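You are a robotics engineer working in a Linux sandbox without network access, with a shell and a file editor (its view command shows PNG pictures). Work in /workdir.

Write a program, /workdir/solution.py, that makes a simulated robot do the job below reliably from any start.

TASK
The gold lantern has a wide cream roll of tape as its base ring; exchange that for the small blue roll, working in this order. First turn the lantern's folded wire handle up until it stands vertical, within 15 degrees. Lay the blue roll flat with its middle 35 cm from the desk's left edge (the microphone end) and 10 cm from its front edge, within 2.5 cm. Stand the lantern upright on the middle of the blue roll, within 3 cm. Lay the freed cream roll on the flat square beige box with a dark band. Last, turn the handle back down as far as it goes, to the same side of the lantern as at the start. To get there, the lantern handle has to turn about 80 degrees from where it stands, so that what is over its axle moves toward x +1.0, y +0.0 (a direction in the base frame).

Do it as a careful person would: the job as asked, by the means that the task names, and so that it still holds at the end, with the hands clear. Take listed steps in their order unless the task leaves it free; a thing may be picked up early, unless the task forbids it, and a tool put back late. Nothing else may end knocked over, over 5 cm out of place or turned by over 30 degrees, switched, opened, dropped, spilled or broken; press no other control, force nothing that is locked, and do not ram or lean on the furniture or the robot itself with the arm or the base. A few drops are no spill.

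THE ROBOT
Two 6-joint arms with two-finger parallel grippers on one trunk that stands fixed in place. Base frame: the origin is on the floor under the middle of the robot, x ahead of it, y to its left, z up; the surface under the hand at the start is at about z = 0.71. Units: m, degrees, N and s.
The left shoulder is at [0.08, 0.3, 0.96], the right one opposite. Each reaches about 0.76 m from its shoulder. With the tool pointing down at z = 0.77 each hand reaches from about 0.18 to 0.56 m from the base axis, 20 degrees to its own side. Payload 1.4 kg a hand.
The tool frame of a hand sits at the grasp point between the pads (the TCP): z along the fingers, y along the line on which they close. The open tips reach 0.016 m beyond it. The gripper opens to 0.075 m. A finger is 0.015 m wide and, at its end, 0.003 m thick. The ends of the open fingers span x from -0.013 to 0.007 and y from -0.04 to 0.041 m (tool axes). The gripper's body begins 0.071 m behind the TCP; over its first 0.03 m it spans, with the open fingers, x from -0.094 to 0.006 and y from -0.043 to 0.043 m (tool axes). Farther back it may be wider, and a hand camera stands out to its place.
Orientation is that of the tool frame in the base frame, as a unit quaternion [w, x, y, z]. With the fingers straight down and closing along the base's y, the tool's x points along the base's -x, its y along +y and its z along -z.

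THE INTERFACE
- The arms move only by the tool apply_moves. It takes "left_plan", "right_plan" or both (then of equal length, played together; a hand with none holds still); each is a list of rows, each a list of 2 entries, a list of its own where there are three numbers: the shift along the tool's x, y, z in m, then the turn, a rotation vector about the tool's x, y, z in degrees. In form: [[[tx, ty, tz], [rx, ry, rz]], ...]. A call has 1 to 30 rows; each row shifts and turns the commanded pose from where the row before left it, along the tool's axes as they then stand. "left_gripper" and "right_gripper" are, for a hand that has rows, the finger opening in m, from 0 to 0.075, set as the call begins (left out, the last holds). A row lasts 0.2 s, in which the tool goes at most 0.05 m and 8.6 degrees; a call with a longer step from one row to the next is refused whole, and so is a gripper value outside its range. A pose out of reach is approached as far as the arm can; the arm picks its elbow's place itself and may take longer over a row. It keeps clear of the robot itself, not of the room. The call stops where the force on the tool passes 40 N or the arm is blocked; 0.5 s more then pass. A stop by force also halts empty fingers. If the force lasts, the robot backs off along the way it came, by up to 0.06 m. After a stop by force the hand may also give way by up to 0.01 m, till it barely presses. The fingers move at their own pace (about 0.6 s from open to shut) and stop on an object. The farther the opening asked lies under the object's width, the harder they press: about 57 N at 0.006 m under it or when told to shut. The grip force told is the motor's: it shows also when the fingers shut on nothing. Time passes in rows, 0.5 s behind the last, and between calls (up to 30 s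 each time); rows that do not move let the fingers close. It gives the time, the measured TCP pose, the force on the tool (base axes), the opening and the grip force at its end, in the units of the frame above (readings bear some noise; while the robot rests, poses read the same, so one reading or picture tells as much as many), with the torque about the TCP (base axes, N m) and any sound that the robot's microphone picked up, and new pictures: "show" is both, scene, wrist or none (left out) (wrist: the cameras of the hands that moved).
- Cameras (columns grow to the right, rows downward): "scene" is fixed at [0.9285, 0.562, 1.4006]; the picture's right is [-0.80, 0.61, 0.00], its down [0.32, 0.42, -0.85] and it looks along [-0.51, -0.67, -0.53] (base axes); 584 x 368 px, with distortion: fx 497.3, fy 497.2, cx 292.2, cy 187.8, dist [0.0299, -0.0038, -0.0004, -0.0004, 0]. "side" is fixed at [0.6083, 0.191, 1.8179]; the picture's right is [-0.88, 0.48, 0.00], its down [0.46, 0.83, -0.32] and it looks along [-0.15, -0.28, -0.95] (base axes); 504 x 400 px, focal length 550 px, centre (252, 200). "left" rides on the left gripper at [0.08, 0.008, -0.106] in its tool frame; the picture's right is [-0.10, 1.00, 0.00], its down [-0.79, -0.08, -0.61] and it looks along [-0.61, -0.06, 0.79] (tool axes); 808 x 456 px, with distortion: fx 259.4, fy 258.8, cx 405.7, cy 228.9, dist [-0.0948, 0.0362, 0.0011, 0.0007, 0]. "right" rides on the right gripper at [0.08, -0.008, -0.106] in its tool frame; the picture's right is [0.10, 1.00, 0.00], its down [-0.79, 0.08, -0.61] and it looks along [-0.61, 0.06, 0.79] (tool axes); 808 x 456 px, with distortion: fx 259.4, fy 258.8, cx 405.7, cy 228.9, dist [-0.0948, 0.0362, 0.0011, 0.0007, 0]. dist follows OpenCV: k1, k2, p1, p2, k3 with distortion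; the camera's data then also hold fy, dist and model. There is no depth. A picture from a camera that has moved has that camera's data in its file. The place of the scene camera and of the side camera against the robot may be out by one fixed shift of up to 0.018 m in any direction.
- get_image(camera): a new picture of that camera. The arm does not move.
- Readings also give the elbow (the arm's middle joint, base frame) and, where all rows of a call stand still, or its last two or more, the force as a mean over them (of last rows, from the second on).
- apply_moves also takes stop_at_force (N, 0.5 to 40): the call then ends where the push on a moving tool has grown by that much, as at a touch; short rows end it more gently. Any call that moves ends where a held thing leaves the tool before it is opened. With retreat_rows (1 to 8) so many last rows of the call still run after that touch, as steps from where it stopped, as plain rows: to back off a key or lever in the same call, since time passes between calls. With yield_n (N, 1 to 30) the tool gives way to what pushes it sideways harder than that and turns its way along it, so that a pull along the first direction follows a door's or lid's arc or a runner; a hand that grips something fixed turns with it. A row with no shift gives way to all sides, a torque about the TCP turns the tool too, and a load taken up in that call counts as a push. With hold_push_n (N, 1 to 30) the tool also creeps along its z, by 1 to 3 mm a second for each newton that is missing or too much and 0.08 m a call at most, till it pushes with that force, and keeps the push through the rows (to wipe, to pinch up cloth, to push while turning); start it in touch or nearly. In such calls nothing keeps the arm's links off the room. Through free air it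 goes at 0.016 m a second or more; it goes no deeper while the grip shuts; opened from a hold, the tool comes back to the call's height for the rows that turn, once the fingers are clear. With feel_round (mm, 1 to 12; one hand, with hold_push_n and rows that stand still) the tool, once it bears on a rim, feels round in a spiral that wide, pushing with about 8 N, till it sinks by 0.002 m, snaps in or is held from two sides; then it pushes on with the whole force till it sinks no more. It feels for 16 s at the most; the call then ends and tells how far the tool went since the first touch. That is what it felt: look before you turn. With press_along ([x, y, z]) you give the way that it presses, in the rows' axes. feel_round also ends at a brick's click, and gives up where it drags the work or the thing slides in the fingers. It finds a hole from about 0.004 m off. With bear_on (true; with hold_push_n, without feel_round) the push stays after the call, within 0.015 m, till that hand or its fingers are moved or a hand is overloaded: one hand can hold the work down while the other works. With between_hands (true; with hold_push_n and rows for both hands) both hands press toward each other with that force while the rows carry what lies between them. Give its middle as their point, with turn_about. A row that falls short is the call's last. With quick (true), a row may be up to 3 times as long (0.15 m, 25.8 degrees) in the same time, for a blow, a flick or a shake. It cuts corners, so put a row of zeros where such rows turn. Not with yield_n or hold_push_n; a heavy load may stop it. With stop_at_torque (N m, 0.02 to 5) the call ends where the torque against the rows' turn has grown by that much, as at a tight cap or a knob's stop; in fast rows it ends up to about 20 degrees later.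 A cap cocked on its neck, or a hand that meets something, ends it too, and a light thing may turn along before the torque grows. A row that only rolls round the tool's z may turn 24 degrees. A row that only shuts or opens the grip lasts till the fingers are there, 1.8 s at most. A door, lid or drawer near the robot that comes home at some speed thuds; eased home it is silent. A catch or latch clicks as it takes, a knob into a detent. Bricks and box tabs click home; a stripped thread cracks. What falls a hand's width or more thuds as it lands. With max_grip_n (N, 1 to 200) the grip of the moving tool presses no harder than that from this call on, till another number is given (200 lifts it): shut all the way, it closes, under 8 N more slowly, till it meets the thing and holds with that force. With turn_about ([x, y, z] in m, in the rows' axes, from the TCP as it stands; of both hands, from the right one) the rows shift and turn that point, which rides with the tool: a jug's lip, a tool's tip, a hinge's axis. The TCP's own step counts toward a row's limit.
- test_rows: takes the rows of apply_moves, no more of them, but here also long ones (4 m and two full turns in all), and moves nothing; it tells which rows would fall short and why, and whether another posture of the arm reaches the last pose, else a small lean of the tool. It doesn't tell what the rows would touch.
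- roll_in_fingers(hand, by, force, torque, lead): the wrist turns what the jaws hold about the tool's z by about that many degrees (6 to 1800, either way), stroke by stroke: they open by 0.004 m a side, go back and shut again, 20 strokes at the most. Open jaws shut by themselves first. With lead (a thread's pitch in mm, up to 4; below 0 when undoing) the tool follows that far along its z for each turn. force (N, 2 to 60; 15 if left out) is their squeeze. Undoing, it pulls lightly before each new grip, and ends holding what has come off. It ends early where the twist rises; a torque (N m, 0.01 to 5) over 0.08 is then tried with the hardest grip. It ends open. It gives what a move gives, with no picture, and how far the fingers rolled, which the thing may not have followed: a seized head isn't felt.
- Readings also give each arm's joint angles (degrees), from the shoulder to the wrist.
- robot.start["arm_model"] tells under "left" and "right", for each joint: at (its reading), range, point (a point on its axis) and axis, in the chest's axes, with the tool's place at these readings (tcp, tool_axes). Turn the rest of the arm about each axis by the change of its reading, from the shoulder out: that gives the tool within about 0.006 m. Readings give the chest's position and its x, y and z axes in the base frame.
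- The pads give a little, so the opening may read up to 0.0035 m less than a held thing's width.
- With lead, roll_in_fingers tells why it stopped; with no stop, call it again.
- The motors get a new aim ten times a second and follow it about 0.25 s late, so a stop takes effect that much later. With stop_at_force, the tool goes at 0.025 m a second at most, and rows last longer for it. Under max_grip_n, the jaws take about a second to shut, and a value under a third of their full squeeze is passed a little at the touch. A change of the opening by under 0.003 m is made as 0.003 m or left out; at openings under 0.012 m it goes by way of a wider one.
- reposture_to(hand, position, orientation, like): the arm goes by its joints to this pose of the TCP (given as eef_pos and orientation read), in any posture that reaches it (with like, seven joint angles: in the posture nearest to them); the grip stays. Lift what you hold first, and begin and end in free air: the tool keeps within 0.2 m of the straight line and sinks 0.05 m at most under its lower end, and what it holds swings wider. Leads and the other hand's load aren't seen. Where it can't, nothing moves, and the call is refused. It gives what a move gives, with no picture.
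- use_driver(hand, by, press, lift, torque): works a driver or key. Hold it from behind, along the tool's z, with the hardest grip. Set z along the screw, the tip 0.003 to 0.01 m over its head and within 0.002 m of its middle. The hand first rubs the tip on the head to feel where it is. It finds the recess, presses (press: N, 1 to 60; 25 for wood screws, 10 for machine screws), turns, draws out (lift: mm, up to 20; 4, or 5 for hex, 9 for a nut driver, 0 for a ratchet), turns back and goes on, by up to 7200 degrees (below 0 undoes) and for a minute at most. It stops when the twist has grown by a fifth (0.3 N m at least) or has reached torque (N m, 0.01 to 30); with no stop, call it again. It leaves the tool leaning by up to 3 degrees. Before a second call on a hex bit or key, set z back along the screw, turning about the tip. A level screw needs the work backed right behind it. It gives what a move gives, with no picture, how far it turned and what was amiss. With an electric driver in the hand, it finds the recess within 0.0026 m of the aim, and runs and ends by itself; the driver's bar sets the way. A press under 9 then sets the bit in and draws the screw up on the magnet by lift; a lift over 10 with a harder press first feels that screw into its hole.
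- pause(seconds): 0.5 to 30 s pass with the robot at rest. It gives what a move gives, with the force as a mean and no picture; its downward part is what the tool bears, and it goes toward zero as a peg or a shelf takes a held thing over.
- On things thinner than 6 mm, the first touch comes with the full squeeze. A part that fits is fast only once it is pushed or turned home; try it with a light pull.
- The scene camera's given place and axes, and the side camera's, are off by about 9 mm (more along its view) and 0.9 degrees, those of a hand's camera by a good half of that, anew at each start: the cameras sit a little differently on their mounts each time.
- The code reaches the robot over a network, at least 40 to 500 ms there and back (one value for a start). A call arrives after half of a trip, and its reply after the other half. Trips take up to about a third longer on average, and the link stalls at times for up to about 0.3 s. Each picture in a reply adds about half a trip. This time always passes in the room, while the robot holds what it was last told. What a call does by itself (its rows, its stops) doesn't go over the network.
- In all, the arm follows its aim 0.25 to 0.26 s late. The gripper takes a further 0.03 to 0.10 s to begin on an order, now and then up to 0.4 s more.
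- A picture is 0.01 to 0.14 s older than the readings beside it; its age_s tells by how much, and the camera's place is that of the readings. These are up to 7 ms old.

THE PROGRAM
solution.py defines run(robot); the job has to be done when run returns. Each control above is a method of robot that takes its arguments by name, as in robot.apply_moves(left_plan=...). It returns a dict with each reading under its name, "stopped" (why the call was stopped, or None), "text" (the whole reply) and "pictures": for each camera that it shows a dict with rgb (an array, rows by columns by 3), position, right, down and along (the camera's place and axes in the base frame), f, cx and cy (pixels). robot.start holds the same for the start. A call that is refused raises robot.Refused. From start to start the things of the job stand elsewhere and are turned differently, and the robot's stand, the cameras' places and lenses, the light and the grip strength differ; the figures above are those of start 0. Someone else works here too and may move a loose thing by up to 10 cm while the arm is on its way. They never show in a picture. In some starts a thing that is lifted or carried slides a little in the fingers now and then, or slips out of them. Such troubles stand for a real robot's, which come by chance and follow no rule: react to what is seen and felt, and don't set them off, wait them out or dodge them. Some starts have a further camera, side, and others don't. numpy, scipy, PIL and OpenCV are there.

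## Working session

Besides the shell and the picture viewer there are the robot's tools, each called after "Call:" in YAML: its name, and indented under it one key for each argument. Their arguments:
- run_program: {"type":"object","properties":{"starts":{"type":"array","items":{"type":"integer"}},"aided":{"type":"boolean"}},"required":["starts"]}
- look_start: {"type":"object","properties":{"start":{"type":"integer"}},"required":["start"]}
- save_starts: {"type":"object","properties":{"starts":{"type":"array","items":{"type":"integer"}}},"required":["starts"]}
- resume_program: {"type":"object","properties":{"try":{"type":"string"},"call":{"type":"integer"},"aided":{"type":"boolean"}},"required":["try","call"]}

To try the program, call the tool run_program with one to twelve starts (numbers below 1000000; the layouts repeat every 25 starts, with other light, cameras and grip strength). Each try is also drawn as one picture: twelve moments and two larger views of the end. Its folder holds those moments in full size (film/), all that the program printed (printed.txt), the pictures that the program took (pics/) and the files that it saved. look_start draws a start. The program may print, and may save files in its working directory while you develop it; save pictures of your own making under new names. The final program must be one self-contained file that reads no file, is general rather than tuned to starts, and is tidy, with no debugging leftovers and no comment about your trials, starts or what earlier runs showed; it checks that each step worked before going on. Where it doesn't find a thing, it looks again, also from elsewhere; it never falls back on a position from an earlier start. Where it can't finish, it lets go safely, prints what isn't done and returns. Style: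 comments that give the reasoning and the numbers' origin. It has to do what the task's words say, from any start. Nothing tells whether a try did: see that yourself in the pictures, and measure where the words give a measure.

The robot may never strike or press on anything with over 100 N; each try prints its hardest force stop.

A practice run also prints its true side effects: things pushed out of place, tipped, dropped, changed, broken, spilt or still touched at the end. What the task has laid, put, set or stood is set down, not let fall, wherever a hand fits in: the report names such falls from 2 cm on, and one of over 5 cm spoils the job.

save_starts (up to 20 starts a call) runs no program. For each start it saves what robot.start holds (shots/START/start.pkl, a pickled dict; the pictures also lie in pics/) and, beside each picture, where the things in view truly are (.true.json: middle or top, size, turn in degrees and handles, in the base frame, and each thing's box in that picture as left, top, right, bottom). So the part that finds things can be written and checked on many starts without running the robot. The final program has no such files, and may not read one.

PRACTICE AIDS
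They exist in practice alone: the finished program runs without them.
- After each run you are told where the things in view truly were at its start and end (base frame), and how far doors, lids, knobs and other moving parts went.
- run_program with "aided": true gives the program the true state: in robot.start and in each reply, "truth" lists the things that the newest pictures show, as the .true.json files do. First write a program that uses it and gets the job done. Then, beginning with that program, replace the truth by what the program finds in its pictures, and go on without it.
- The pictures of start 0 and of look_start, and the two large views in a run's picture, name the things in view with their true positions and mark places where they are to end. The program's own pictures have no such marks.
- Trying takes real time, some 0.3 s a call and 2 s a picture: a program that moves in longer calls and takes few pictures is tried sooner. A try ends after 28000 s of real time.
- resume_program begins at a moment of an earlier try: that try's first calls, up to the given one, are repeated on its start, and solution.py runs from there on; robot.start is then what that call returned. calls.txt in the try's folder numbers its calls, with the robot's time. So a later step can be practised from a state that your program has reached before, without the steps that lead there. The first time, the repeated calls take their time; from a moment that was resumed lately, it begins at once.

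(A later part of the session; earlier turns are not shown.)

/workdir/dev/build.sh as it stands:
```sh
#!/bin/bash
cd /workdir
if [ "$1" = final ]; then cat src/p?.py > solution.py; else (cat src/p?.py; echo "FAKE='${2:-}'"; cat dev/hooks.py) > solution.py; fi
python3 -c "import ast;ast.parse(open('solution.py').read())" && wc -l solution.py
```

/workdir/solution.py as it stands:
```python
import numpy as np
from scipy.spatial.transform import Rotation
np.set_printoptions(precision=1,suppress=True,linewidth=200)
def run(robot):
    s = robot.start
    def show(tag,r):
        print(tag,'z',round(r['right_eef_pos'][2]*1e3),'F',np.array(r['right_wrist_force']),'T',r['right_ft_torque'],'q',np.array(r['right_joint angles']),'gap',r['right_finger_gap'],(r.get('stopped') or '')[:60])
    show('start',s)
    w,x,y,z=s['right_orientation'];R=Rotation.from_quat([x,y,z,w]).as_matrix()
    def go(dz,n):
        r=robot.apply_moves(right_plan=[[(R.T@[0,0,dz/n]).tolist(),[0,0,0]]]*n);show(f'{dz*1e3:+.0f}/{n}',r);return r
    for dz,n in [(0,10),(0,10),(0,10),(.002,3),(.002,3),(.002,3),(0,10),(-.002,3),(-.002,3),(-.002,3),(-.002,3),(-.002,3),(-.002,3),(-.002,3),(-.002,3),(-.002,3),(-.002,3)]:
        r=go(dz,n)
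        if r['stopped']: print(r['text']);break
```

Call:
resume_program:
  try: "034_start240"
  call: 98

```text
start 240: the program ran to its end; ended at 234 s after 17 calls; force stops 0; side effects: lantern bail is still touched; picture: runs/038_start240/film.png
truly, at the start (base frame, m): lantern handle middle [0.358, -0.12, 0.787], turned to 80.0 degrees (shut -80.0, open 80.0); insulating tape middle [0.412, -0.383, 0.722], turned 113.0 degrees; desk left side top [0.47, 0.12, 0.71], turned -90.0 degrees; table lantern middle [0.45, -0.12, 0.805], turned -90.0 degrees; masking tape middle [0.45, -0.12, 0.725], turned -90.0 degrees; sealed box of bass strings middle [0.597, -0.121, 0.72], turned -174.0 degrees; microphone mute button middle [0.471, 0.241, 0.893], slid to -0.0 (shut 0.0, open 0.002); microphone middle [0.464, 0.224, 0.86], turned to -0.0 degrees (shut -10.0, open 45.0); microphone arm middle [0.485, 0.346, 0.813], turned to 0.0 degrees (shut -50.0, open 15.0); microphone forearm middle [0.556, 0.34, 0.884], turned to -0.0 degrees (shut -40.0, open 60.0); lantern dial middle [0.45, -0.12, 0.876], turned to 120.0 degrees (shut 0.0, open 180.0); felt desk mat middle [0.513, -0.342, 0.711], turned -90.0 degrees; headset middle [0.55, 0.485, 0.801], turned -90.0 degrees; small monitor middle [0.728, -0.318, 0.846], turned to -0.0 degrees (shut 0.0, open 20.0); palm pad middle [0.429, -0.59, 0.72]; thumb ball middle [0.547, -0.569, 0.74], turned to -0.0 degrees (shut 0.0, open 360.0)
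truly, at the end (base frame, m): lantern handle middle [0.458, -0.118, 0.876], turned to 1.3 degrees (shut -80.0, open 80.0); insulating tape middle [0.439, 0.081, 0.719], turned 155.0 degrees; desk left side top [0.47, 0.12, 0.71], turned -90.0 degrees; table lantern middle [0.462, -0.12, 0.817], turned -83.0 degrees; masking tape middle [0.45, -0.12, 0.725], turned -90.0 degrees; sealed box of bass strings middle [0.597, -0.121, 0.72], turned -174.0 degrees; lantern dial middle [0.46, -0.118, 0.889], turned to 120.0 degrees (shut 0.0, open 180.0); brown phone middle [0.707, -0.059, 0.828], turned 1.0 degrees; microphone mute button middle [0.471, 0.241, 0.893], slid to -0.0 (shut 0.0, open 0.002); microphone arm middle [0.485, 0.346, 0.813], turned to 0.0 degrees (shut -50.0, open 15.0); microphone forearm middle [0.556, 0.34, 0.884], turned to -0.0 degrees (shut -40.0, open 60.0); felt desk mat middle [0.513, -0.342, 0.711], turned -90.0 degrees; steel tumbler middle [0.661, 0.106, 0.796], turned -90.0 degrees; microphone middle [0.464, 0.224, 0.86], turned to -0.0 degrees (shut -10.0, open 45.0); small monitor middle [0.728, -0.318, 0.846], turned to -0.0 degrees (shut 0.0, open 20.0); headset middle [0.55, 0.485, 0.801], turned -90.0 degrees
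truly, parts that move: lantern handle turns from -80 (shut) to 80 (open) degrees: 80 at the start, 1.3 to 80 on the way, 1.3 at the end; microphone mute button slides from 0 (shut) to 2 (open) mm: -0 at the start, -0 to -0 on the way, -0 at the end; microphone turns from -10 (shut) to 45 (open) degrees: -0 at the start, -0 to -0 on the way, -0 at the end; microphone arm turns from -50 (shut) to 15 (open) degrees: 0 at the start, 0 to 0 on the way, 0 at the end; microphone forearm turns from -40 (shut) to 60 (open) degrees: -0 at the start, -0 to -0 on the way, -0 at the end; lantern dial turns from 0 (shut) to 180 (open) degrees: 120 at the start, 120 to 120 on the way, 120 at the end; small monitor turns from 0 (shut) to 20 (open) degrees: -0 at the start, -0 to -0 on the way, -0 at the end; thumb ball turns from 0 (shut) to 360 (open) degrees: -0 at the start, -0 to -0 on the way, -0 at the end
start z 973 F [  1.1   0.6 -11.8] T [0.14, -0.15, -0.04] q [ 31.7   4.1   0.  151.1 -49.7 120.2 104.5] gap 0.0062 
+0/10 z 973 F [ 0.5  0.1 -8.6] T [0.1, -0.11, -0.01] q [ 31.7   4.1   0.  151.1 -49.7 120.2 104.5] gap 0.0062 
+0/10 z 973 F [ 0.   0.3 -7.8] T [0.08, -0.1, -0.01] q [ 31.7   4.1   0.  151.1 -49.7 120.2 104.5] gap 0.0062 
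+0/10 z 974 F [ 0.9  0.9 -7. ] T [0.11, -0.1, 0.0] q [ 31.7   4.1   0.  151.  -49.7 120.2 104.5] gap 0.0062 
+2/3 z 974 F [ 0.4  0.3 -7.8] T [0.09, -0.12, 0.03] q [ 31.8   3.7   0.  151.  -49.3 120.3 104.5] gap 0.0062 
+2/3 z 976 F [ 1.4 -0.6 -7.6] T [0.09, -0.09, 0.02] q [ 31.9   3.4   0.  151.  -48.9 120.3 104.5] gap 0.0062 
+2/3 z 978 F [ 0.3 -1.  -7.3] T [0.1, -0.1, 0.07] q [ 31.9   2.9   0.  150.9 -48.5 120.3 104.5] gap 0.0062 
+0/10 z 978 F [ 0.7  0.  -7.2] T [0.1, -0.09, 0.07] q [ 31.9   2.9   0.  150.9 -48.5 120.3 104.5] gap 0.0062 
-2/3 z 978 F [-0.5  0.1 -5.4] T [0.11, -0.08, 0.03] q [ 31.9   2.9   0.  150.9 -48.6 120.3 104.5] gap 0.0062 
-2/3 z 978 F [-1.   0.2 -5.3] T [0.07, 0.0, 0.02] q [ 31.9   2.9   0.  150.9 -48.6 120.3 104.5] gap 0.0062 
-2/3 z 978 F [-1.6 -1.4 -2.5] T [0.02, 0.03, 0.05] q [ 31.9   3.    0.  150.9 -48.7 120.3 104.5] gap 0.0062 
-2/3 z 977 F [-1.7 -1.3 -2.3] T [0.02, 0.1, 0.02] q [ 31.8   3.3   0.  151.  -49.1 120.3 104.5] gap 0.0062 
-2/3 z 975 F [-1.5 -1.4 -1.8] T [0.06, 0.02, 0.0] q [ 31.9   4.    0.  151.  -49.9 120.3 104.5] gap 0.0062 
-2/3 z 973 F [-1.7 -0.9 -0.7] T [-0.01, 0.1, 0.06] q [ 31.8   4.6   0.  151.  -50.4 120.3 104.5] gap 0.0062 
-2/3 z 971 F [-3.  -0.8 -2.2] T [0.02, 0.03, -0.01] q [ 31.7   5.1   0.  151.1 -51.1 120.3 104.4] gap 0.0062 
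-2/3 z 970 F [-1.5 -1.2 -0.7] T [0.04, 0.05, -0.03] q [ 31.8   5.6   0.  151.1 -51.6 120.3 104.4] gap 0.0062 
-2/3 z 967 F [-0.8 -0.6 -1.5] T [0.03, 0.04, -0.01] q [ 31.8   6.3   0.  151.1 -52.3 120.3 104.4] gap 0.0062 
-2/3 z 965 F [-1.2 -0.2 -2. ] T [-0.03, 0.05, -0.04] q [ 31.7   7.    0.  151.2 -53.1 120.3 104.4] gap 0.0062
```

```bash
cd /workdir; dev/build.sh final; md5sum solution.py dev/final_v3.py
```

```text
1358 solution.py
0007e8a67f3457d515fe9299233c4c52  solution.py
0007e8a67f3457d515fe9299233c4c52  dev/final_v3.py
```

Call:
run_program:
  starts: [242,243,244,245,246,247,248,249,250,252,265,290]
  aided: false

```text
start 242: the program ran to its end; ended at 240 s after 134 calls; force stops 0; side effects: none; picture: runs/039_start242/film.png
truly, at the start (base frame, m): lantern handle middle [0.358, -0.12, 0.787], turned to 80.0 degrees (shut -80.0, open 80.0); insulating tape middle [0.505, -0.398, 0.722], turned 87.0 degrees; desk left side top [0.47, 0.12, 0.71], turned -90.0 degrees; table lantern middle [0.45, -0.12, 0.805], turned -90.0 degrees; masking tape middle [0.45, -0.12, 0.725], turned -90.0 degrees; sealed box of bass strings middle [0.484, -0.269, 0.72], turned 98.0 degrees; microphone mute button middle [0.471, 0.241, 0.893], slid to -0.0 (shut 0.0, open 0.002); microphone middle [0.464, 0.224, 0.86], turned to -0.0 degrees (shut -10.0, open 45.0); microphone arm middle [0.485, 0.346, 0.813], turned to 0.0 degrees (shut -50.0, open 15.0); microphone forearm middle [0.556, 0.34, 0.884], turned to -0.0 degrees (shut -40.0, open 60.0); lantern dial middle [0.45, -0.12, 0.876], turned to 120.0 degrees (shut 0.0, open 180.0); felt desk mat middle [0.513, -0.342, 0.711], turned -90.0 degrees; headset middle [0.55, 0.485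, 0.801], turned -90.0 degrees; palm pad middle [0.429, -0.59, 0.72]; small monitor middle [0.728, -0.318, 0.846], turned to -0.0 degrees (shut 0.0, open 20.0); thumb ball middle [0.547, -0.569, 0.74], turned to -0.0 degrees (shut 0.0, open 360.0)
truly, at the end (base frame, m): lantern handle middle [0.356, 0.049, 0.778], turned to 80.0 degrees (shut -80.0, open 80.0); insulating tape middle [0.443, 0.081, 0.719], turned 106.0 degrees; desk left side top [0.47, 0.12, 0.71], turned -90.0 degrees; table lantern middle [0.442, 0.078, 0.796], turned -72.0 degrees; masking tape middle [0.488, -0.266, 0.739], turned -92.0 degrees; sealed box of bass strings middle [0.484, -0.269, 0.72], turned 98.0 degrees; microphone mute button middle [0.471, 0.241, 0.893], slid to -0.0 (shut 0.0, open 0.002); microphone arm middle [0.485, 0.346, 0.813], turned to 0.0 degrees (shut -50.0, open 15.0); microphone forearm middle [0.556, 0.34, 0.884], turned to -0.0 degrees (shut -40.0, open 60.0); microphone middle [0.464, 0.224, 0.86], turned to -0.0 degrees (shut -10.0, open 45.0); lantern dial middle [0.442, 0.078, 0.867], turned to 120.0 degrees (shut 0.0, open 180.0); headset middle [0.55, 0.485, 0.801], turned -90.0 degrees; felt desk mat middle [0.513, -0.342, 0.711], turned -90.0 degrees; small monitor middle [0.728, -0.318, 0.846], turned to -0.0 degrees (shut 0.0, open 20.0)
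truly, parts that move: lantern handle turns from -80 (shut) to 80 (open) degrees: 80 at the start, 0.3 to 80 on the way, 80 at the end; microphone mute button slides from 0 (shut) to 2 (open) mm: -0 at the start, -0 to -0 on the way, -0 at the end; microphone turns from -10 (shut) to 45 (open) degrees: -0 at the start, -0 to -0 on the way, -0 at the end; microphone arm turns from -50 (shut) to 15 (open) degrees: 0 at the start, 0 to 0 on the way, 0 at the end; microphone forearm turns from -40 (shut) to 60 (open) degrees: -0 at the start, -0 to -0 on the way, -0 at the end; lantern dial turns from 0 (shut) to 180 (open) degrees: 120 at the start, 120 to 120 on the way, 120 at the end; small monitor turns from 0 (shut) to 20 (open) degrees: -0 at the start, -0 to -0 on the way, -0 at the end; thumb ball turns from 0 (shut) to 360 (open) degrees: -0 at the start, -0 to -0 on the way, -0 at the end

start 243: the program ran to its end; ended at 252 s after 137 calls; force stops 0; side effects: none; picture: runs/039_start243/film.png
truly, at the start (base frame, m): lantern handle middle [0.358, -0.12, 0.787], turned to 80.0 degrees (shut -80.0, open 80.0); insulating tape middle [0.39, -0.389, 0.722], turned 133.0 degrees; desk left side top [0.47, 0.12, 0.71], turned -90.0 degrees; table lantern middle [0.45, -0.12, 0.805], turned -90.0 degrees; masking tape middle [0.45, -0.12, 0.725], turned -90.0 degrees; sealed box of bass strings middle [0.595, -0.398, 0.72], turned 174.0 degrees; microphone middle [0.464, 0.224, 0.86], turned to -0.0 degrees (shut -10.0, open 45.0); microphone arm middle [0.485, 0.346, 0.813], turned to 0.0 degrees (shut -50.0, open 15.0); microphone forearm middle [0.556, 0.34, 0.884], turned to -0.0 degrees (shut -40.0, open 60.0); lantern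 dial middle [0.45, -0.12, 0.876], turned to 120.0 degrees (shut 0.0, open 180.0); felt desk mat middle [0.513, -0.342, 0.711], turned -90.0 degrees; headset middle [0.55, 0.485, 0.801], turned -90.0 degrees; small monitor middle [0.728, -0.318, 0.846], turned to -0.0 degrees (shut 0.0, open 20.0); palm pad middle [0.429, -0.59, 0.72]; thumb ball middle [0.547, -0.569, 0.74], turned to -0.0 degrees (shut 0.0, open 360.0); steel tumbler middle [0.661, 0.106, 0.796], turned -90.0 degrees
truly, at the end (base frame, m): lantern handle middle [0.352, 0.055, 0.778], turned to 80.0 degrees (shut -80.0, open 80.0); insulating tape middle [0.441, 0.085, 0.719], turned -167.0 degrees; desk left side top [0.47, 0.12, 0.71], turned -90.0 degrees; table lantern middle [0.439, 0.085, 0.796], turned -71.0 degrees; masking tape middle [0.597, -0.395, 0.739], turned -92.0 degrees; sealed box of bass strings middle [0.595, -0.399, 0.72], turned 174.0 degrees; microphone mute button middle [0.471, 0.241, 0.893], slid to -0.0 (shut 0.0, open 0.002); microphone arm middle [0.485, 0.346, 0.813], turned to 0.0 degrees (shut -50.0, open 15.0); microphone forearm middle [0.556, 0.34, 0.884], turned to -0.0 degrees (shut -40.0, open 60.0); microphone middle [0.464, 0.224, 0.86], turned to -0.0 degrees (shut -10.0, open 45.0); lantern dial middle [0.439, 0.085, 0.867], turned to 120.0 degrees (shut 0.0, open 180.0); headset middle [0.55, 0.485, 0.801], turned -90.0 degrees; felt desk mat middle [0.513, -0.342, 0.711], turned -90.0 degrees; small monitor middle [0.728, -0.318, 0.846], turned to -0.0 degrees (shut 0.0, open 20.0)
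truly, parts that move: lantern handle turns from -80 (shut) to 80 (open) degrees: 80 at the start, 1.5 to 80 on the way, 80 at the end; microphone turns from -10 (shut) to 45 (open) degrees: -0 at the start, -0 to -0 on the way, -0 at the end; microphone arm turns from -50 (shut) to 15 (open) degrees: 0 at the start, 0 to 0 on the way, 0 at the end; microphone forearm turns from -40 (shut) to 60 (open) degrees: -0 at the start, -0 to -0 on the way, -0 at the end; lantern dial turns from 0 (shut) to 180 (open) degrees: 120 at the start, 120 to 120 on the way, 120 at the end; small monitor turns from 0 (shut) to 20 (open) degrees: -0 at the start, -0 to -0 on the way, -0 at the end; thumb ball turns from 0 (shut) to 360 (open) degrees: -0 at the start, -0 to -0 on the way, -0 at the end; trackball left button slides from 0 (shut) to 1 (open) mm: -0 at the start, -0 to -0 on the way, -0 at the end

start 244: the program ran to its end; ended at 294 s after 146 calls; force stops 0; side effects: none; picture: runs/039_start244/film.png
truly, at the start (base frame, m): lantern handle middle [0.358, -0.12, 0.787], turned to 80.0 degrees (shut -80.0, open 80.0); insulating tape middle [0.419, -0.398, 0.722], turned 99.0 degrees; desk left side top [0.47, 0.12, 0.71], turned -90.0 degrees; table lantern middle [0.45, -0.12, 0.805], turned -90.0 degrees; masking tape middle [0.45, -0.12, 0.725], turned -90.0 degrees; sealed box of bass strings middle [0.585, -0.302, 0.72], turned 33.0 degrees; microphone mute button middle [0.471, 0.241, 0.893], slid to -0.0 (shut 0.0, open 0.002); microphone middle [0.464, 0.224, 0.86], turned to -0.0 degrees (shut -10.0, open 45.0); microphone arm middle [0.485, 0.346, 0.813], turned to 0.0 degrees (shut -50.0, open 15.0); microphone forearm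 middle [0.556, 0.34, 0.884], turned to -0.0 degrees (shut -40.0, open 60.0); lantern dial middle [0.45, -0.12, 0.876], turned to 120.0 degrees (shut 0.0, open 180.0); felt desk mat middle [0.513, -0.342, 0.711], turned -90.0 degrees; headset middle [0.55, 0.485, 0.801], turned -90.0 degrees; small monitor middle [0.728, -0.318, 0.846], turned to -0.0 degrees (shut 0.0, open 20.0); palm pad middle [0.429, -0.59, 0.72]; thumb ball middle [0.547, -0.569, 0.74], turned to -0.0 degrees (shut 0.0, open 360.0)
truly, at the end (base frame, m): lantern handle middle [0.364, 0.056, 0.778], turned to 80.0 degrees (shut -80.0, open 80.0); insulating tape middle [0.442, 0.08, 0.719], turned -139.0 degrees; desk left side top [0.47, 0.12, 0.71], turned -90.0 degrees; table lantern middle [0.451, 0.084, 0.796], turned -72.0 degrees; masking tape middle [0.588, -0.301, 0.739], turned -92.0 degrees; sealed box of bass strings middle [0.585, -0.302, 0.72], turned 33.0 degrees; microphone mute button middle [0.471, 0.241, 0.893], slid to -0.0 (shut 0.0, open 0.002); microphone arm middle [0.485, 0.346, 0.813], turned to 0.0 degrees (shut -50.0, open 15.0); microphone forearm middle [0.556, 0.34, 0.884], turned to -0.0 degrees (shut -40.0, open 60.0); microphone middle [0.464, 0.224, 0.86], turned to -0.0 degrees (shut -10.0, open 45.0); lantern dial middle [0.451, 0.084, 0.867], turned to 120.0 degrees (shut 0.0, open 180.0); headset middle [0.55, 0.485, 0.801], turned -90.0 degrees; felt desk mat middle [0.513, -0.342, 0.711], turned -90.0 degrees; small monitor middle [0.728, -0.318, 0.846], turned to -0.0 degrees (shut 0.0, open 20.0)
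truly, parts that move: lantern handle turns from -80 (shut) to 80 (open) degrees: 80 at the start, 0.5 to 80 on the way, 80 at the end; microphone mute button slides from 0 (shut) to 2 (open) mm: -0 at the start, -0 to -0 on the way, -0 at the end; microphone turns from -10 (shut) to 45 (open) degrees: -0 at the start, -0 to -0 on the way, -0 at the end; microphone arm turns from -50 (shut) to 15 (open) degrees: 0 at the start, 0 to 0 on the way, 0 at the end; microphone forearm turns from -40 (shut) to 60 (open) degrees: -0 at the start, -0 to -0 on the way, -0 at the end; lantern dial turns from 0 (shut) to 180 (open) degrees: 120 at the start, 120 to 120 on the way, 120 at the end; small monitor turns from 0 (shut) to 20 (open) degrees: -0 at the start, -0 to -0 on the way, -0 at the end; thumb ball turns from 0 (shut) to 360 (open) degrees: -0 at the start, -0 to -0 on the way, -0 at the end

start 245: the program ran to its end; ended at 260 s after 135 calls; force stops 0; side effects: none; picture: runs/039_start245/film.png
truly, at the start (base frame, m): lantern handle middle [0.358, -0.17, 0.787], turned to 80.0 degrees (shut -80.0, open 80.0); insulating tape middle [0.474, -0.422, 0.722], turned -146.0 degrees; desk left side top [0.47, 0.07, 0.71], turned -90.0 degrees; table lantern middle [0.45, -0.17, 0.805], turned -90.0 degrees; masking tape middle [0.45, -0.17, 0.725], turned -90.0 degrees; sealed box of bass strings middle [0.602, -0.383, 0.72], turned 82.0 degrees; microphone arm middle [0.485, 0.296, 0.813], turned to 0.0 degrees (shut -50.0, open 15.0); microphone mute button middle [0.471, 0.191, 0.893], slid to -0.0 (shut 0.0, open 0.002); lantern dial middle [0.45, -0.17, 0.876], turned to 120.0 degrees (shut 0.0, open 180.0); microphone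 middle [0.464, 0.174, 0.86], turned to -0.0 degrees (shut -10.0, open 45.0); microphone forearm middle [0.556, 0.29, 0.884], turned to -0.0 degrees (shut -40.0, open 60.0); felt desk mat middle [0.513, -0.392, 0.711], turned -90.0 degrees; headset middle [0.55, 0.435, 0.801], turned -90.0 degrees; small monitor middle [0.728, -0.368, 0.846], turned to -0.0 degrees (shut 0.0, open 20.0); brown phone middle [0.707, -0.109, 0.828], turned 1.0 degrees; steel tumbler middle [0.661, 0.056, 0.796], turned -90.0 degrees
truly, at the end (base frame, m): lantern handle middle [0.353, 0.004, 0.778], turned to 80.0 degrees (shut -80.0, open 80.0); insulating tape middle [0.443, 0.037, 0.719], turned -87.0 degrees; desk left side top [0.47, 0.07, 0.71], turned -90.0 degrees; table lantern middle [0.439, 0.036, 0.796], turned -70.0 degrees; masking tape middle [0.602, -0.38, 0.739], turned -91.0 degrees; sealed box of bass strings middle [0.602, -0.383, 0.72], turned 82.0 degrees; lantern dial middle [0.439, 0.036, 0.867], turned to 120.0 degrees (shut 0.0, open 180.0); microphone mute button middle [0.471, 0.191, 0.893], slid to -0.0 (shut 0.0, open 0.002); microphone arm middle [0.485, 0.296, 0.813], turned to 0.0 degrees (shut -50.0, open 15.0); microphone forearm middle [0.556, 0.29, 0.884], turned to -0.0 degrees (shut -40.0, open 60.0); microphone middle [0.464, 0.174, 0.86], turned to -0.0 degrees (shut -10.0, open 45.0); headset middle [0.55, 0.435, 0.801], turned -90.0 degrees; felt desk mat middle [0.513, -0.392, 0.711], turned -90.0 degrees; brown phone middle [0.707, -0.109, 0.828], turned 1.0 degrees
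truly, parts that move: lantern handle turns from -80 (shut) to 80 (open) degrees: 80 at the start, 1.9 to 80 on the way, 80 at the end; microphone arm turns from -50 (shut) to 15 (open) degrees: 0 at the start, 0 to 0 on the way, 0 at the end; microphone mute button slides from 0 (shut) to 2 (open) mm: -0 at the start, -0 to -0 on the way, -0 at the end; lantern dial turns from 0 (shut) to 180 (open) degrees: 120 at the start, 120 to 120 on the way, 120 at the end; microphone turns from -10 (shut) to 45 (open) degrees: -0 at the start, -0 to -0 on the way, -0 at the end; microphone forearm turns from -40 (shut) to 60 (open) degrees: -0 at the start, -0 to -0 on the way, -0 at the end; small monitor turns from 0 (shut) to 20 (open) degrees: -0 at the start, -0 to -0 on the way, -0 at the end; thumb ball turns from 0 (shut) to 360 (open) degrees: -0 at the start, -0 to -0 on the way, -0 at the end

start 246: the program ran to its end; ended at 220 s after 129 calls; force stops 0; side effects: none; picture: runs/039_start246/film.png
truly, at the start (base frame, m): lantern handle middle [0.408, -0.17, 0.787], turned to 80.0 degrees (shut -80.0, open 80.0); insulating tape middle [0.487, -0.388, 0.722], turned -24.0 degrees; desk left side top [0.52, 0.07, 0.71], turned -90.0 degrees; table lantern middle [0.5, -0.17, 0.805], turned -90.0 degrees; masking tape middle [0.5, -0.17, 0.725], turned -90.0 degrees; sealed box of bass strings middle [0.643, -0.343, 0.72], turned -75.0 degrees; microphone arm middle [0.535, 0.296, 0.813], turned to 0.0 degrees (shut -50.0, open 15.0); microphone mute button middle [0.521, 0.191, 0.893], slid to -0.0 (shut 0.0, open 0.002); lantern dial middle [0.5, -0.17, 0.876], turned to 120.0 degrees (shut 0.0, open 180.0); microphone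 middle [0.514, 0.174, 0.86], turned to -0.0 degrees (shut -10.0, open 45.0); microphone forearm middle [0.606, 0.29, 0.884], turned to -0.0 degrees (shut -40.0, open 60.0); felt desk mat middle [0.563, -0.392, 0.711], turned -90.0 degrees; headset middle [0.6, 0.435, 0.801], turned -90.0 degrees; palm pad middle [0.479, -0.64, 0.72]; small monitor middle [0.778, -0.368, 0.846], turned to -0.0 degrees (shut 0.0, open 20.0); thumb ball middle [0.597, -0.619, 0.74], turned to -0.0 degrees (shut 0.0, open 360.0)
truly, at the end (base frame, m): lantern handle middle [0.402, -0.001, 0.778], turned to 80.0 degrees (shut -80.0, open 80.0); insulating tape middle [0.494, 0.031, 0.719], turned 35.0 degrees; desk left side top [0.52, 0.07, 0.71], turned -90.0 degrees; table lantern middle [0.488, 0.031, 0.796], turned -70.0 degrees; masking tape middle [0.644, -0.34, 0.739], turned -92.0 degrees; sealed box of bass strings middle [0.644, -0.343, 0.72], turned -75.0 degrees; lantern dial middle [0.488, 0.031, 0.867], turned to 120.0 degrees (shut 0.0, open 180.0); microphone mute button middle [0.521, 0.191, 0.893], slid to -0.0 (shut 0.0, open 0.002); microphone arm middle [0.535, 0.296, 0.813], turned to 0.0 degrees (shut -50.0, open 15.0); microphone forearm middle [0.606, 0.29, 0.884], turned to -0.0 degrees (shut -40.0, open 60.0); microphone middle [0.514, 0.174, 0.86], turned to -0.0 degrees (shut -10.0, open 45.0); headset middle [0.6, 0.435, 0.801], turned -90.0 degrees; felt desk mat middle [0.563, -0.392, 0.711], turned -90.0 degrees
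truly, parts that move: lantern handle turns from -80 (shut) to 80 (open) degrees: 80 at the start, 1.1 to 80 on the way, 80 at the end; microphone arm turns from -50 (shut) to 15 (open) degrees: 0 at the start, 0 to 0 on the way, 0 at the end; microphone mute button slides from 0 (shut) to 2 (open) mm: -0 at the start, -0 to -0 on the way, -0 at the end; lantern dial turns from 0 (shut) to 180 (open) degrees: 120 at the start, 120 to 120 on the way, 120 at the end; microphone turns from -10 (shut) to 45 (open) degrees: -0 at the start, -0 to -0 on the way, -0 at the end; microphone forearm turns from -40 (shut) to 60 (open) degrees: -0 at the start, -0 to -0 on the way, -0 at the end; small monitor turns from 0 (shut) to 20 (open) degrees: -0 at the start, -0 to -0 on the way, -0 at the end; thumb ball turns from 0 (shut) to 360 (open) degrees: -0 at the start, -0 to -0 on the way, -0 at the end

start 247: the program ran to its end; ended at 229 s after 139 calls; force stops 0; side effects: none; picture: runs/039_start247/film.png
truly, at the start (base frame, m): lantern handle middle [0.408, -0.17, 0.787], turned to 80.0 degrees (shut -80.0, open 80.0); insulating tape middle [0.476, -0.363, 0.722], turned 168.0 degrees; desk left side top [0.52, 0.07, 0.71], turned -90.0 degrees; table lantern middle [0.5, -0.17, 0.805], turned -90.0 degrees; masking tape middle [0.5, -0.17, 0.725], turned -90.0 degrees; sealed box of bass strings middle [0.6, -0.413, 0.72], turned 17.0 degrees; microphone arm middle [0.535, 0.296, 0.813], turned to 0.0 degrees (shut -50.0, open 15.0); microphone mute button middle [0.521, 0.191, 0.893], slid to -0.0 (shut 0.0, open 0.002); lantern dial middle [0.5, -0.17, 0.876], turned to 120.0 degrees (shut 0.0, open 180.0); microphone middle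 [0.514, 0.174, 0.86], turned to -0.0 degrees (shut -10.0, open 45.0); microphone forearm middle [0.606, 0.29, 0.884], turned to -0.0 degrees (shut -40.0, open 60.0); felt desk mat middle [0.563, -0.392, 0.711], turned -90.0 degrees; headset middle [0.6, 0.435, 0.801], turned -90.0 degrees; palm pad middle [0.479, -0.64, 0.72]; small monitor middle [0.778, -0.368, 0.846], turned to -0.0 degrees (shut 0.0, open 20.0); thumb ball middle [0.597, -0.619, 0.74], turned to -0.0 degrees (shut 0.0, open 360.0)
truly, at the end (base frame, m): lantern handle middle [0.406, 0.0, 0.778], turned to 80.0 degrees (shut -80.0, open 80.0); insulating tape middle [0.494, 0.034, 0.719], turned -132.0 degrees; desk left side top [0.52, 0.07, 0.71], turned -90.0 degrees; table lantern middle [0.493, 0.03, 0.796], turned -71.0 degrees; masking tape middle [0.601, -0.412, 0.739], turned -91.0 degrees; sealed box of bass strings middle [0.6, -0.413, 0.72], turned 17.0 degrees; lantern dial middle [0.493, 0.03, 0.867], turned to 120.0 degrees (shut 0.0, open 180.0); microphone mute button middle [0.521, 0.191, 0.893], slid to -0.0 (shut 0.0, open 0.002); microphone arm middle [0.535, 0.296, 0.813], turned to 0.0 degrees (shut -50.0, open 15.0); microphone forearm middle [0.606, 0.29, 0.884], turned to -0.0 degrees (shut -40.0, open 60.0); microphone middle [0.514, 0.174, 0.86], turned to -0.0 degrees (shut -10.0, open 45.0); headset middle [0.6, 0.435, 0.801], turned -90.0 degrees; felt desk mat middle [0.563, -0.392, 0.711], turned -90.0 degrees
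truly, parts that move: lantern handle turns from -80 (shut) to 80 (open) degrees: 80 at the start, -0.6 to 80 on the way, 80 at the end; microphone arm turns from -50 (shut) to 15 (open) degrees: 0 at the start, 0 to 0 on the way, 0 at the end; microphone mute button slides from 0 (shut) to 2 (open) mm: -0 at the start, -0 to -0 on the way, -0 at the end; lantern dial turns from 0 (shut) to 180 (open) degrees: 120 at the start, 120 to 120 on the way, 120 at the end; microphone turns from -10 (shut) to 45 (open) degrees: -0 at the start, -0 to -0 on the way, -0 at the end; microphone forearm turns from -40 (shut) to 60 (open) degrees: -0 at the start, -0 to -0 on the way, -0 at the end; small monitor turns from 0 (shut) to 20 (open) degrees: -0 at the start, -0 to -0 on the way, -0 at the end; thumb ball turns from 0 (shut) to 360 (open) degrees: -0 at the start, -0 to -0 on the way, -0 at the end

start 248: the program ran to its end; ended at 225 s after 138 calls; force stops 0; side effects: none; picture: runs/039_start248/film.png
truly, at the start (base frame, m): lantern handle middle [0.358, -0.12, 0.787], turned to 80.0 degrees (shut -80.0, open 80.0); insulating tape middle [0.407, -0.316, 0.722], turned -161.0 degrees; desk left side top [0.47, 0.12, 0.71], turned -90.0 degrees; table lantern middle [0.45, -0.12, 0.805], turned -90.0 degrees; masking tape middle [0.45, -0.12, 0.725], turned -90.0 degrees; sealed box of bass strings middle [0.595, -0.221, 0.72], turned -157.0 degrees; microphone mute button middle [0.471, 0.241, 0.893], slid to -0.0 (shut 0.0, open 0.002); microphone middle [0.464, 0.224, 0.86], turned to -0.0 degrees (shut -10.0, open 45.0); microphone arm middle [0.485, 0.346, 0.813], turned to 0.0 degrees (shut -50.0, open 15.0); microphone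 forearm middle [0.556, 0.34, 0.884], turned to -0.0 degrees (shut -40.0, open 60.0); lantern dial middle [0.45, -0.12, 0.876], turned to 120.0 degrees (shut 0.0, open 180.0); felt desk mat middle [0.513, -0.342, 0.711], turned -90.0 degrees; headset middle [0.55, 0.485, 0.801], turned -90.0 degrees; palm pad middle [0.429, -0.59, 0.72]; small monitor middle [0.728, -0.318, 0.846], turned to -0.0 degrees (shut 0.0, open 20.0); thumb ball middle [0.547, -0.569, 0.74], turned to -0.0 degrees (shut 0.0, open 360.0)
truly, at the end (base frame, m): lantern handle middle [0.355, 0.055, 0.778], turned to 80.0 degrees (shut -80.0, open 80.0); insulating tape middle [0.442, 0.084, 0.719], turned -101.0 degrees; desk left side top [0.47, 0.12, 0.71], turned -90.0 degrees; table lantern middle [0.442, 0.084, 0.796], turned -72.0 degrees; masking tape middle [0.597, -0.218, 0.739], turned -91.0 degrees; sealed box of bass strings middle [0.595, -0.221, 0.72], turned -157.0 degrees; microphone mute button middle [0.471, 0.241, 0.893], slid to -0.0 (shut 0.0, open 0.002); microphone arm middle [0.485, 0.346, 0.813], turned to 0.0 degrees (shut -50.0, open 15.0); microphone forearm middle [0.556, 0.34, 0.884], turned to -0.0 degrees (shut -40.0, open 60.0); microphone middle [0.464, 0.224, 0.86], turned to -0.0 degrees (shut -10.0, open 45.0); lantern dial middle [0.442, 0.084, 0.867], turned to 120.0 degrees (shut 0.0, open 180.0); felt desk mat middle [0.513, -0.342, 0.711], turned -90.0 degrees; headset middle [0.55, 0.485, 0.801], turned -90.0 degrees; small monitor middle [0.728, -0.318, 0.846], turned to -0.0 degrees (shut 0.0, open 20.0)
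truly, parts that move: lantern handle turns from -80 (shut) to 80 (open) degrees: 80 at the start, -1.1 to 80 on the way, 80 at the end; microphone mute button slides from 0 (shut) to 2 (open) mm: -0 at the start, -0 to -0 on the way, -0 at the end; microphone turns from -10 (shut) to 45 (open) degrees: -0 at the start, -0 to -0 on the way, -0 at the end; microphone arm turns from -50 (shut) to 15 (open) degrees: 0 at the start, 0 to 0 on the way, 0 at the end; microphone forearm turns from -40 (shut) to 60 (open) degrees: -0 at the start, -0 to -0 on the way, -0 at the end; lantern dial turns from 0 (shut) to 180 (open) degrees: 120 at the start, 120 to 120 on the way, 120 at the end; small monitor turns from 0 (shut) to 20 (open) degrees: -0 at the start, -0 to -0 on the way, -0 at the end; thumb ball turns from 0 (shut) to 360 (open) degrees: -0 at the start, -0 to -0 on the way, -0 at the end

start 249: the program ran to its end; ended at 271 s after 136 calls; force stops 0; side effects: none; picture: runs/039_start249/film.png
truly, at the start (base frame, m): lantern handle middle [0.358, -0.17, 0.787], turned to 80.0 degrees (shut -80.0, open 80.0); insulating tape middle [0.473, -0.403, 0.722], turned -109.0 degrees; desk left side top [0.47, 0.07, 0.71], turned -90.0 degrees; table lantern middle [0.45, -0.17, 0.805], turned -90.0 degrees; masking tape middle [0.45, -0.17, 0.725], turned -90.0 degrees; sealed box of bass strings middle [0.595, -0.254, 0.72], turned 79.0 degrees; microphone arm middle [0.485, 0.296, 0.813], turned to 0.0 degrees (shut -50.0, open 15.0); microphone mute button middle [0.471, 0.191, 0.893], slid to -0.0 (shut 0.0, open 0.002); lantern dial middle [0.45, -0.17, 0.876], turned to 120.0 degrees (shut 0.0, open 180.0); microphone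 middle [0.464, 0.174, 0.86], turned to -0.0 degrees (shut -10.0, open 45.0); microphone forearm middle [0.556, 0.29, 0.884], turned to -0.0 degrees (shut -40.0, open 60.0); felt desk mat middle [0.513, -0.392, 0.711], turned -90.0 degrees; headset middle [0.55, 0.435, 0.801], turned -90.0 degrees; small monitor middle [0.728, -0.368, 0.846], turned to -0.0 degrees (shut 0.0, open 20.0); brown phone middle [0.707, -0.109, 0.828], turned 1.0 degrees; steel tumbler middle [0.661, 0.056, 0.796], turned -90.0 degrees
truly, at the end (base frame, m): lantern handle middle [0.357, 0.012, 0.778], turned to 80.0 degrees (shut -80.0, open 80.0); insulating tape middle [0.445, 0.031, 0.719], turned -47.0 degrees; desk left side top [0.47, 0.07, 0.71], turned -90.0 degrees; table lantern middle [0.446, 0.034, 0.796], turned -76.0 degrees; masking tape middle [0.595, -0.251, 0.739], turned -91.0 degrees; sealed box of bass strings middle [0.595, -0.254, 0.72], turned 79.0 degrees; lantern dial middle [0.446, 0.034, 0.867], turned to 120.0 degrees (shut 0.0, open 180.0); microphone arm middle [0.485, 0.296, 0.813], turned to 0.0 degrees (shut -50.0, open 15.0); microphone mute button middle [0.471, 0.191, 0.893], slid to -0.0 (shut 0.0, open 0.002); microphone forearm middle [0.556, 0.29, 0.884], turned to -0.0 degrees (shut -40.0, open 60.0); microphone middle [0.464, 0.174, 0.86], turned to -0.0 degrees (shut -10.0, open 45.0); headset middle [0.55, 0.435, 0.801], turned -90.0 degrees; felt desk mat middle [0.513, -0.392, 0.711], turned -90.0 degrees; brown phone middle [0.707, -0.109, 0.828], turned 1.0 degrees
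truly, parts that move: lantern handle turns from -80 (shut) to 80 (open) degrees: 80 at the start, -0.7 to 80 on the way, 80 at the end; microphone arm turns from -50 (shut) to 15 (open) degrees: 0 at the start, 0 to 0 on the way, 0 at the end; microphone mute button slides from 0 (shut) to 2 (open) mm: -0 at the start, -0 to -0 on the way, -0 at the end; lantern dial turns from 0 (shut) to 180 (open) degrees: 120 at the start, 120 to 120 on the way, 120 at the end; microphone turns from -10 (shut) to 45 (open) degrees: -0 at the start, -0 to -0 on the way, -0 at the end; microphone forearm turns from -40 (shut) to 60 (open) degrees: -0 at the start, -0 to -0 on the way, -0 at the end; small monitor turns from 0 (shut) to 20 (open) degrees: -0 at the start, -0 to -0 on the way, -0 at the end; thumb ball turns from 0 (shut) to 360 (open) degrees: -0 at the start, -0 to -0 on the way, -0 at the end

start 250: the program ran to its end; ended at 259 s after 143 calls; force stops 0; side effects: none; picture: runs/039_start250/film.png
truly, at the start (base frame, m): lantern handle middle [0.408, -0.12, 0.787], turned to 80.0 degrees (shut -80.0, open 80.0); insulating tape middle [0.493, -0.254, 0.722], turned 162.0 degrees; desk left side top [0.52, 0.12, 0.71], turned -90.0 degrees; table lantern middle [0.5, -0.12, 0.805], turned -90.0 degrees; masking tape middle [0.5, -0.12, 0.725], turned -90.0 degrees; sealed box of bass strings middle [0.643, -0.351, 0.72], turned -91.0 degrees; microphone mute button middle [0.521, 0.241, 0.893], slid to -0.0 (shut 0.0, open 0.002); microphone middle [0.514, 0.224, 0.86], turned to -0.0 degrees (shut -10.0, open 45.0); microphone arm middle [0.535, 0.346, 0.813], turned to 0.0 degrees (shut -50.0, open 15.0); lantern dial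 middle [0.5, -0.12, 0.876], turned to 120.0 degrees (shut 0.0, open 180.0); microphone forearm middle [0.606, 0.34, 0.884], turned to -0.0 degrees (shut -40.0, open 60.0); felt desk mat middle [0.563, -0.342, 0.711], turned -90.0 degrees; headset middle [0.6, 0.485, 0.801], turned -90.0 degrees; palm pad middle [0.479, -0.59, 0.72]; thumb ball middle [0.597, -0.569, 0.74], turned to -0.0 degrees (shut 0.0, open 360.0); steel tumbler middle [0.711, 0.106, 0.796], turned -90.0 degrees
truly, at the end (base frame, m): lantern handle middle [0.405, 0.051, 0.778], turned to 80.0 degrees (shut -80.0, open 80.0); insulating tape middle [0.492, 0.083, 0.719], turned 162.0 degrees; desk left side top [0.52, 0.12, 0.71], turned -90.0 degrees; table lantern middle [0.491, 0.081, 0.796], turned -71.0 degrees; masking tape middle [0.647, -0.35, 0.739], turned -91.0 degrees; sealed box of bass strings middle [0.643, -0.351, 0.72], turned -91.0 degrees; microphone mute button middle [0.521, 0.241, 0.893], slid to -0.0 (shut 0.0, open 0.002); microphone arm middle [0.535, 0.346, 0.813], turned to 0.0 degrees (shut -50.0, open 15.0); microphone middle [0.514, 0.224, 0.86], turned to -0.0 degrees (shut -10.0, open 45.0); microphone forearm middle [0.606, 0.34, 0.884], turned to -0.0 degrees (shut -40.0, open 60.0); lantern dial middle [0.491, 0.081, 0.867], turned to 120.0 degrees (shut 0.0, open 180.0); felt desk mat middle [0.563, -0.342, 0.711], turned -90.0 degrees; headset middle [0.6, 0.485, 0.801], turned -90.0 degrees
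truly, parts that move: lantern handle turns from -80 (shut) to 80 (open) degrees: 80 at the start, -1.3 to 80 on the way, 80 at the end; microphone mute button slides from 0 (shut) to 2 (open) mm: -0 at the start, -0 to -0 on the way, -0 at the end; microphone turns from -10 (shut) to 45 (open) degrees: -0 at the start, -0 to -0 on the way, -0 at the end; microphone arm turns from -50 (shut) to 15 (open) degrees: 0 at the start, 0 to 0 on the way, 0 at the end; lantern dial turns from 0 (shut) to 180 (open) degrees: 120 at the start, 120 to 120 on the way, 120 at the end; microphone forearm turns from -40 (shut) to 60 (open) degrees: -0 at the start, -0 to -0 on the way, -0 at the end; thumb ball turns from 0 (shut) to 360 (open) degrees: -0 at the start, -0 to -0 on the way, -0 at the end; small monitor turns from 0 (shut) to 20 (open) degrees: -0 at the start, -0 to -0 on the way, -0 at the end

start 252: the program ran to its end; ended at 227 s after 136 calls; force stops 0; side effects: none; picture: runs/039_start252/film.png
truly, at the start (base frame, m): lantern handle middle [0.358, -0.12, 0.787], turned to 80.0 degrees (shut -80.0, open 80.0); insulating tape middle [0.41, -0.317, 0.722], turned -1.0 degrees; desk left side top [0.47, 0.12, 0.71], turned -90.0 degrees; table lantern middle [0.45, -0.12, 0.805], turned -90.0 degrees; masking tape middle [0.45, -0.12, 0.725], turned -90.0 degrees; sealed box of bass strings middle [0.558, -0.311, 0.72], turned 11.0 degrees; microphone mute button middle [0.471, 0.241, 0.893], slid to -0.0 (shut 0.0, open 0.002); microphone middle [0.464, 0.224, 0.86], turned to -0.0 degrees (shut -10.0, open 45.0); microphone arm middle [0.485, 0.346, 0.813], turned to 0.0 degrees (shut -50.0, open 15.0); microphone forearm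 middle [0.556, 0.34, 0.884], turned to -0.0 degrees (shut -40.0, open 60.0); lantern dial middle [0.45, -0.12, 0.876], turned to 120.0 degrees (shut 0.0, open 180.0); felt desk mat middle [0.513, -0.342, 0.711], turned -90.0 degrees; headset middle [0.55, 0.485, 0.801], turned -90.0 degrees; small monitor middle [0.728, -0.318, 0.846], turned to -0.0 degrees (shut 0.0, open 20.0); palm pad middle [0.429, -0.59, 0.72]; thumb ball middle [0.547, -0.569, 0.74], turned to -0.0 degrees (shut 0.0, open 360.0)
truly, at the end (base frame, m): lantern handle middle [0.355, 0.049, 0.778], turned to 80.0 degrees (shut -80.0, open 80.0); insulating tape middle [0.446, 0.082, 0.719], turned 59.0 degrees; desk left side top [0.47, 0.12, 0.71], turned -90.0 degrees; table lantern middle [0.442, 0.079, 0.796], turned -70.0 degrees; masking tape middle [0.559, -0.306, 0.739], turned -91.0 degrees; sealed box of bass strings middle [0.558, -0.311, 0.72], turned 11.0 degrees; microphone mute button middle [0.471, 0.241, 0.893], slid to -0.0 (shut 0.0, open 0.002); microphone arm middle [0.485, 0.346, 0.813], turned to 0.0 degrees (shut -50.0, open 15.0); microphone forearm middle [0.556, 0.34, 0.884], turned to -0.0 degrees (shut -40.0, open 60.0); microphone middle [0.464, 0.224, 0.86], turned to -0.0 degrees (shut -10.0, open 45.0); lantern dial middle [0.442, 0.079, 0.867], turned to 120.0 degrees (shut 0.0, open 180.0); felt desk mat middle [0.513, -0.342, 0.711], turned -90.0 degrees; headset middle [0.55, 0.485, 0.801], turned -90.0 degrees; small monitor middle [0.728, -0.318, 0.846], turned to -0.0 degrees (shut 0.0, open 20.0)
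truly, parts that move: lantern handle turns from -80 (shut) to 80 (open) degrees: 80 at the start, 1.1 to 80 on the way, 80 at the end; microphone mute button slides from 0 (shut) to 2 (open) mm: -0 at the start, -0 to -0 on the way, -0 at the end; microphone turns from -10 (shut) to 45 (open) degrees: -0 at the start, -0 to -0 on the way, -0 at the end; microphone arm turns from -50 (shut) to 15 (open) degrees: 0 at the start, 0 to 0 on the way, 0 at the end; microphone forearm turns from -40 (shut) to 60 (open) degrees: -0 at the start, -0 to -0 on the way, -0 at the end; lantern dial turns from 0 (shut) to 180 (open) degrees: 120 at the start, 120 to 120 on the way, 120 at the end; small monitor turns from 0 (shut) to 20 (open) degrees: -0 at the start, -0 to -0 on the way, -0 at the end; thumb ball turns from 0 (shut) to 360 (open) degrees: -0 at the start, -0 to -0 on the way, -0 at the end

start 265: the program ran to its end; ended at 253 s after 138 calls; force stops 0; side effects: none; picture: runs/039_start265/film.png
truly, at the start (base frame, m): lantern handle middle [0.358, -0.12, 0.787], turned to 80.0 degrees (shut -80.0, open 80.0); insulating tape middle [0.412, -0.383, 0.722], turned 113.0 degrees; desk left side top [0.47, 0.12, 0.71], turned -90.0 degrees; table lantern middle [0.45, -0.12, 0.805], turned -90.0 degrees; masking tape middle [0.45, -0.12, 0.725], turned -90.0 degrees; sealed box of bass strings middle [0.597, -0.121, 0.72], turned -174.0 degrees; microphone mute button middle [0.471, 0.241, 0.893], slid to -0.0 (shut 0.0, open 0.002); microphone middle [0.464, 0.224, 0.86], turned to -0.0 degrees (shut -10.0, open 45.0); microphone arm middle [0.485, 0.346, 0.813], turned to 0.0 degrees (shut -50.0, open 15.0); microphone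 forearm middle [0.556, 0.34, 0.884], turned to -0.0 degrees (shut -40.0, open 60.0); lantern dial middle [0.45, -0.12, 0.876], turned to 120.0 degrees (shut 0.0, open 180.0); felt desk mat middle [0.513, -0.342, 0.711], turned -90.0 degrees; headset middle [0.55, 0.485, 0.801], turned -90.0 degrees; small monitor middle [0.728, -0.318, 0.846], turned to -0.0 degrees (shut 0.0, open 20.0); palm pad middle [0.429, -0.59, 0.72]; thumb ball middle [0.547, -0.569, 0.74], turned to -0.0 degrees (shut 0.0, open 360.0)
truly, at the end (base frame, m): lantern handle middle [0.351, 0.053, 0.778], turned to 80.0 degrees (shut -80.0, open 80.0); insulating tape middle [0.442, 0.09, 0.719], turned 171.0 degrees; desk left side top [0.47, 0.12, 0.71], turned -90.0 degrees; table lantern middle [0.437, 0.084, 0.796], turned -71.0 degrees; masking tape middle [0.599, -0.118, 0.739], turned -92.0 degrees; sealed box of bass strings middle [0.597, -0.121, 0.72], turned -174.0 degrees; microphone mute button middle [0.471, 0.241, 0.893], slid to -0.0 (shut 0.0, open 0.002); microphone arm middle [0.485, 0.346, 0.813], turned to 0.0 degrees (shut -50.0, open 15.0); microphone forearm middle [0.556, 0.34, 0.884], turned to -0.0 degrees (shut -40.0, open 60.0); microphone middle [0.464, 0.224, 0.86], turned to -0.0 degrees (shut -10.0, open 45.0); lantern dial middle [0.437, 0.084, 0.867], turned to 120.0 degrees (shut 0.0, open 180.0); felt desk mat middle [0.513, -0.342, 0.711], turned -90.0 degrees; headset middle [0.55, 0.485, 0.801], turned -90.0 degrees; small monitor middle [0.728, -0.318, 0.846], turned to -0.0 degrees (shut 0.0, open 20.0)
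truly, parts that move: lantern handle turns from -80 (shut) to 80 (open) degrees: 80 at the start, -1.6 to 80 on the way, 80 at the end; microphone mute button slides from 0 (shut) to 2 (open) mm: -0 at the start, -0 to -0 on the way, -0 at the end; microphone turns from -10 (shut) to 45 (open) degrees: -0 at the start, -0 to -0 on the way, -0 at the end; microphone arm turns from -50 (shut) to 15 (open) degrees: 0 at the start, 0 to 0 on the way, 0 at the end; microphone forearm turns from -40 (shut) to 60 (open) degrees: -0 at the start, -0 to -0 on the way, -0 at the end; lantern dial turns from 0 (shut) to 180 (open) degrees: 120 at the start, 120 to 120 on the way, 120 at the end; small monitor turns from 0 (shut) to 20 (open) degrees: -0 at the start, -0 to -0 on the way, -0 at the end; thumb ball turns from 0 (shut) to 360 (open) degrees: -0 at the start, -0 to -0 on the way, -0 at the end

start 290: the program ran to its end; ended at 250 s after 139 calls; force stops 0; side effects: none; picture: runs/039_start290/film.png
truly, at the start (base frame, m): lantern handle middle [0.358, -0.12, 0.787], turned to 80.0 degrees (shut -80.0, open 80.0); insulating tape middle [0.412, -0.383, 0.722], turned 113.0 degrees; desk left side top [0.47, 0.12, 0.71], turned -90.0 degrees; table lantern middle [0.45, -0.12, 0.805], turned -90.0 degrees; masking tape middle [0.45, -0.12, 0.725], turned -90.0 degrees; sealed box of bass strings middle [0.597, -0.121, 0.72], turned -174.0 degrees; microphone mute button middle [0.471, 0.241, 0.893], slid to -0.0 (shut 0.0, open 0.002); microphone middle [0.464, 0.224, 0.86], turned to -0.0 degrees (shut -10.0, open 45.0); microphone arm middle [0.485, 0.346, 0.813], turned to 0.0 degrees (shut -50.0, open 15.0); microphone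 forearm middle [0.556, 0.34, 0.884], turned to -0.0 degrees (shut -40.0, open 60.0); lantern dial middle [0.45, -0.12, 0.876], turned to 120.0 degrees (shut 0.0, open 180.0); felt desk mat middle [0.513, -0.342, 0.711], turned -90.0 degrees; headset middle [0.55, 0.485, 0.801], turned -90.0 degrees; small monitor middle [0.728, -0.318, 0.846], turned to -0.0 degrees (shut 0.0, open 20.0); palm pad middle [0.429, -0.59, 0.72]; thumb ball middle [0.547, -0.569, 0.74], turned to -0.0 degrees (shut 0.0, open 360.0)
truly, at the end (base frame, m): lantern handle middle [0.354, 0.047, 0.778], turned to 80.0 degrees (shut -80.0, open 80.0); insulating tape middle [0.441, 0.086, 0.719], turned 176.0 degrees; desk left side top [0.47, 0.12, 0.71], turned -90.0 degrees; table lantern middle [0.44, 0.079, 0.796], turned -69.0 degrees; masking tape middle [0.598, -0.12, 0.739], turned -92.0 degrees; sealed box of bass strings middle [0.597, -0.121, 0.72], turned -174.0 degrees; microphone mute button middle [0.471, 0.241, 0.893], slid to -0.0 (shut 0.0, open 0.002); microphone arm middle [0.485, 0.346, 0.813], turned to 0.0 degrees (shut -50.0, open 15.0); microphone forearm middle [0.556, 0.34, 0.884], turned to -0.0 degrees (shut -40.0, open 60.0); microphone middle [0.464, 0.224, 0.86], turned to -0.0 degrees (shut -10.0, open 45.0); lantern dial middle [0.44, 0.079, 0.867], turned to 120.0 degrees (shut 0.0, open 180.0); felt desk mat middle [0.513, -0.342, 0.711], turned -90.0 degrees; headset middle [0.55, 0.485, 0.801], turned -90.0 degrees; small monitor middle [0.728, -0.318, 0.846], turned to -0.0 degrees (shut 0.0, open 20.0)
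truly, parts that move: lantern handle turns from -80 (shut) to 80 (open) degrees: 80 at the start, -2.1 to 80 on the way, 80 at the end; microphone mute button slides from 0 (shut) to 2 (open) mm: -0 at the start, -0 to -0 on the way, -0 at the end; microphone turns from -10 (shut) to 45 (open) degrees: -0 at the start, -0 to -0 on the way, -0 at the end; microphone arm turns from -50 (shut) to 15 (open) degrees: 0 at the start, 0 to 0 on the way, 0 at the end; microphone forearm turns from -40 (shut) to 60 (open) degrees: -0 at the start, -0 to -0 on the way, -0 at the end; lantern dial turns from 0 (shut) to 180 (open) degrees: 120 at the start, 120 to 120 on the way, 120 at the end; small monitor turns from 0 (shut) to 20 (open) degrees: -0 at the start, -0 to -0 on the way, -0 at the end; thumb ball turns from 0 (shut) to 360 (open) degrees: -0 at the start, -0 to -0 on the way, -0 at the end
```

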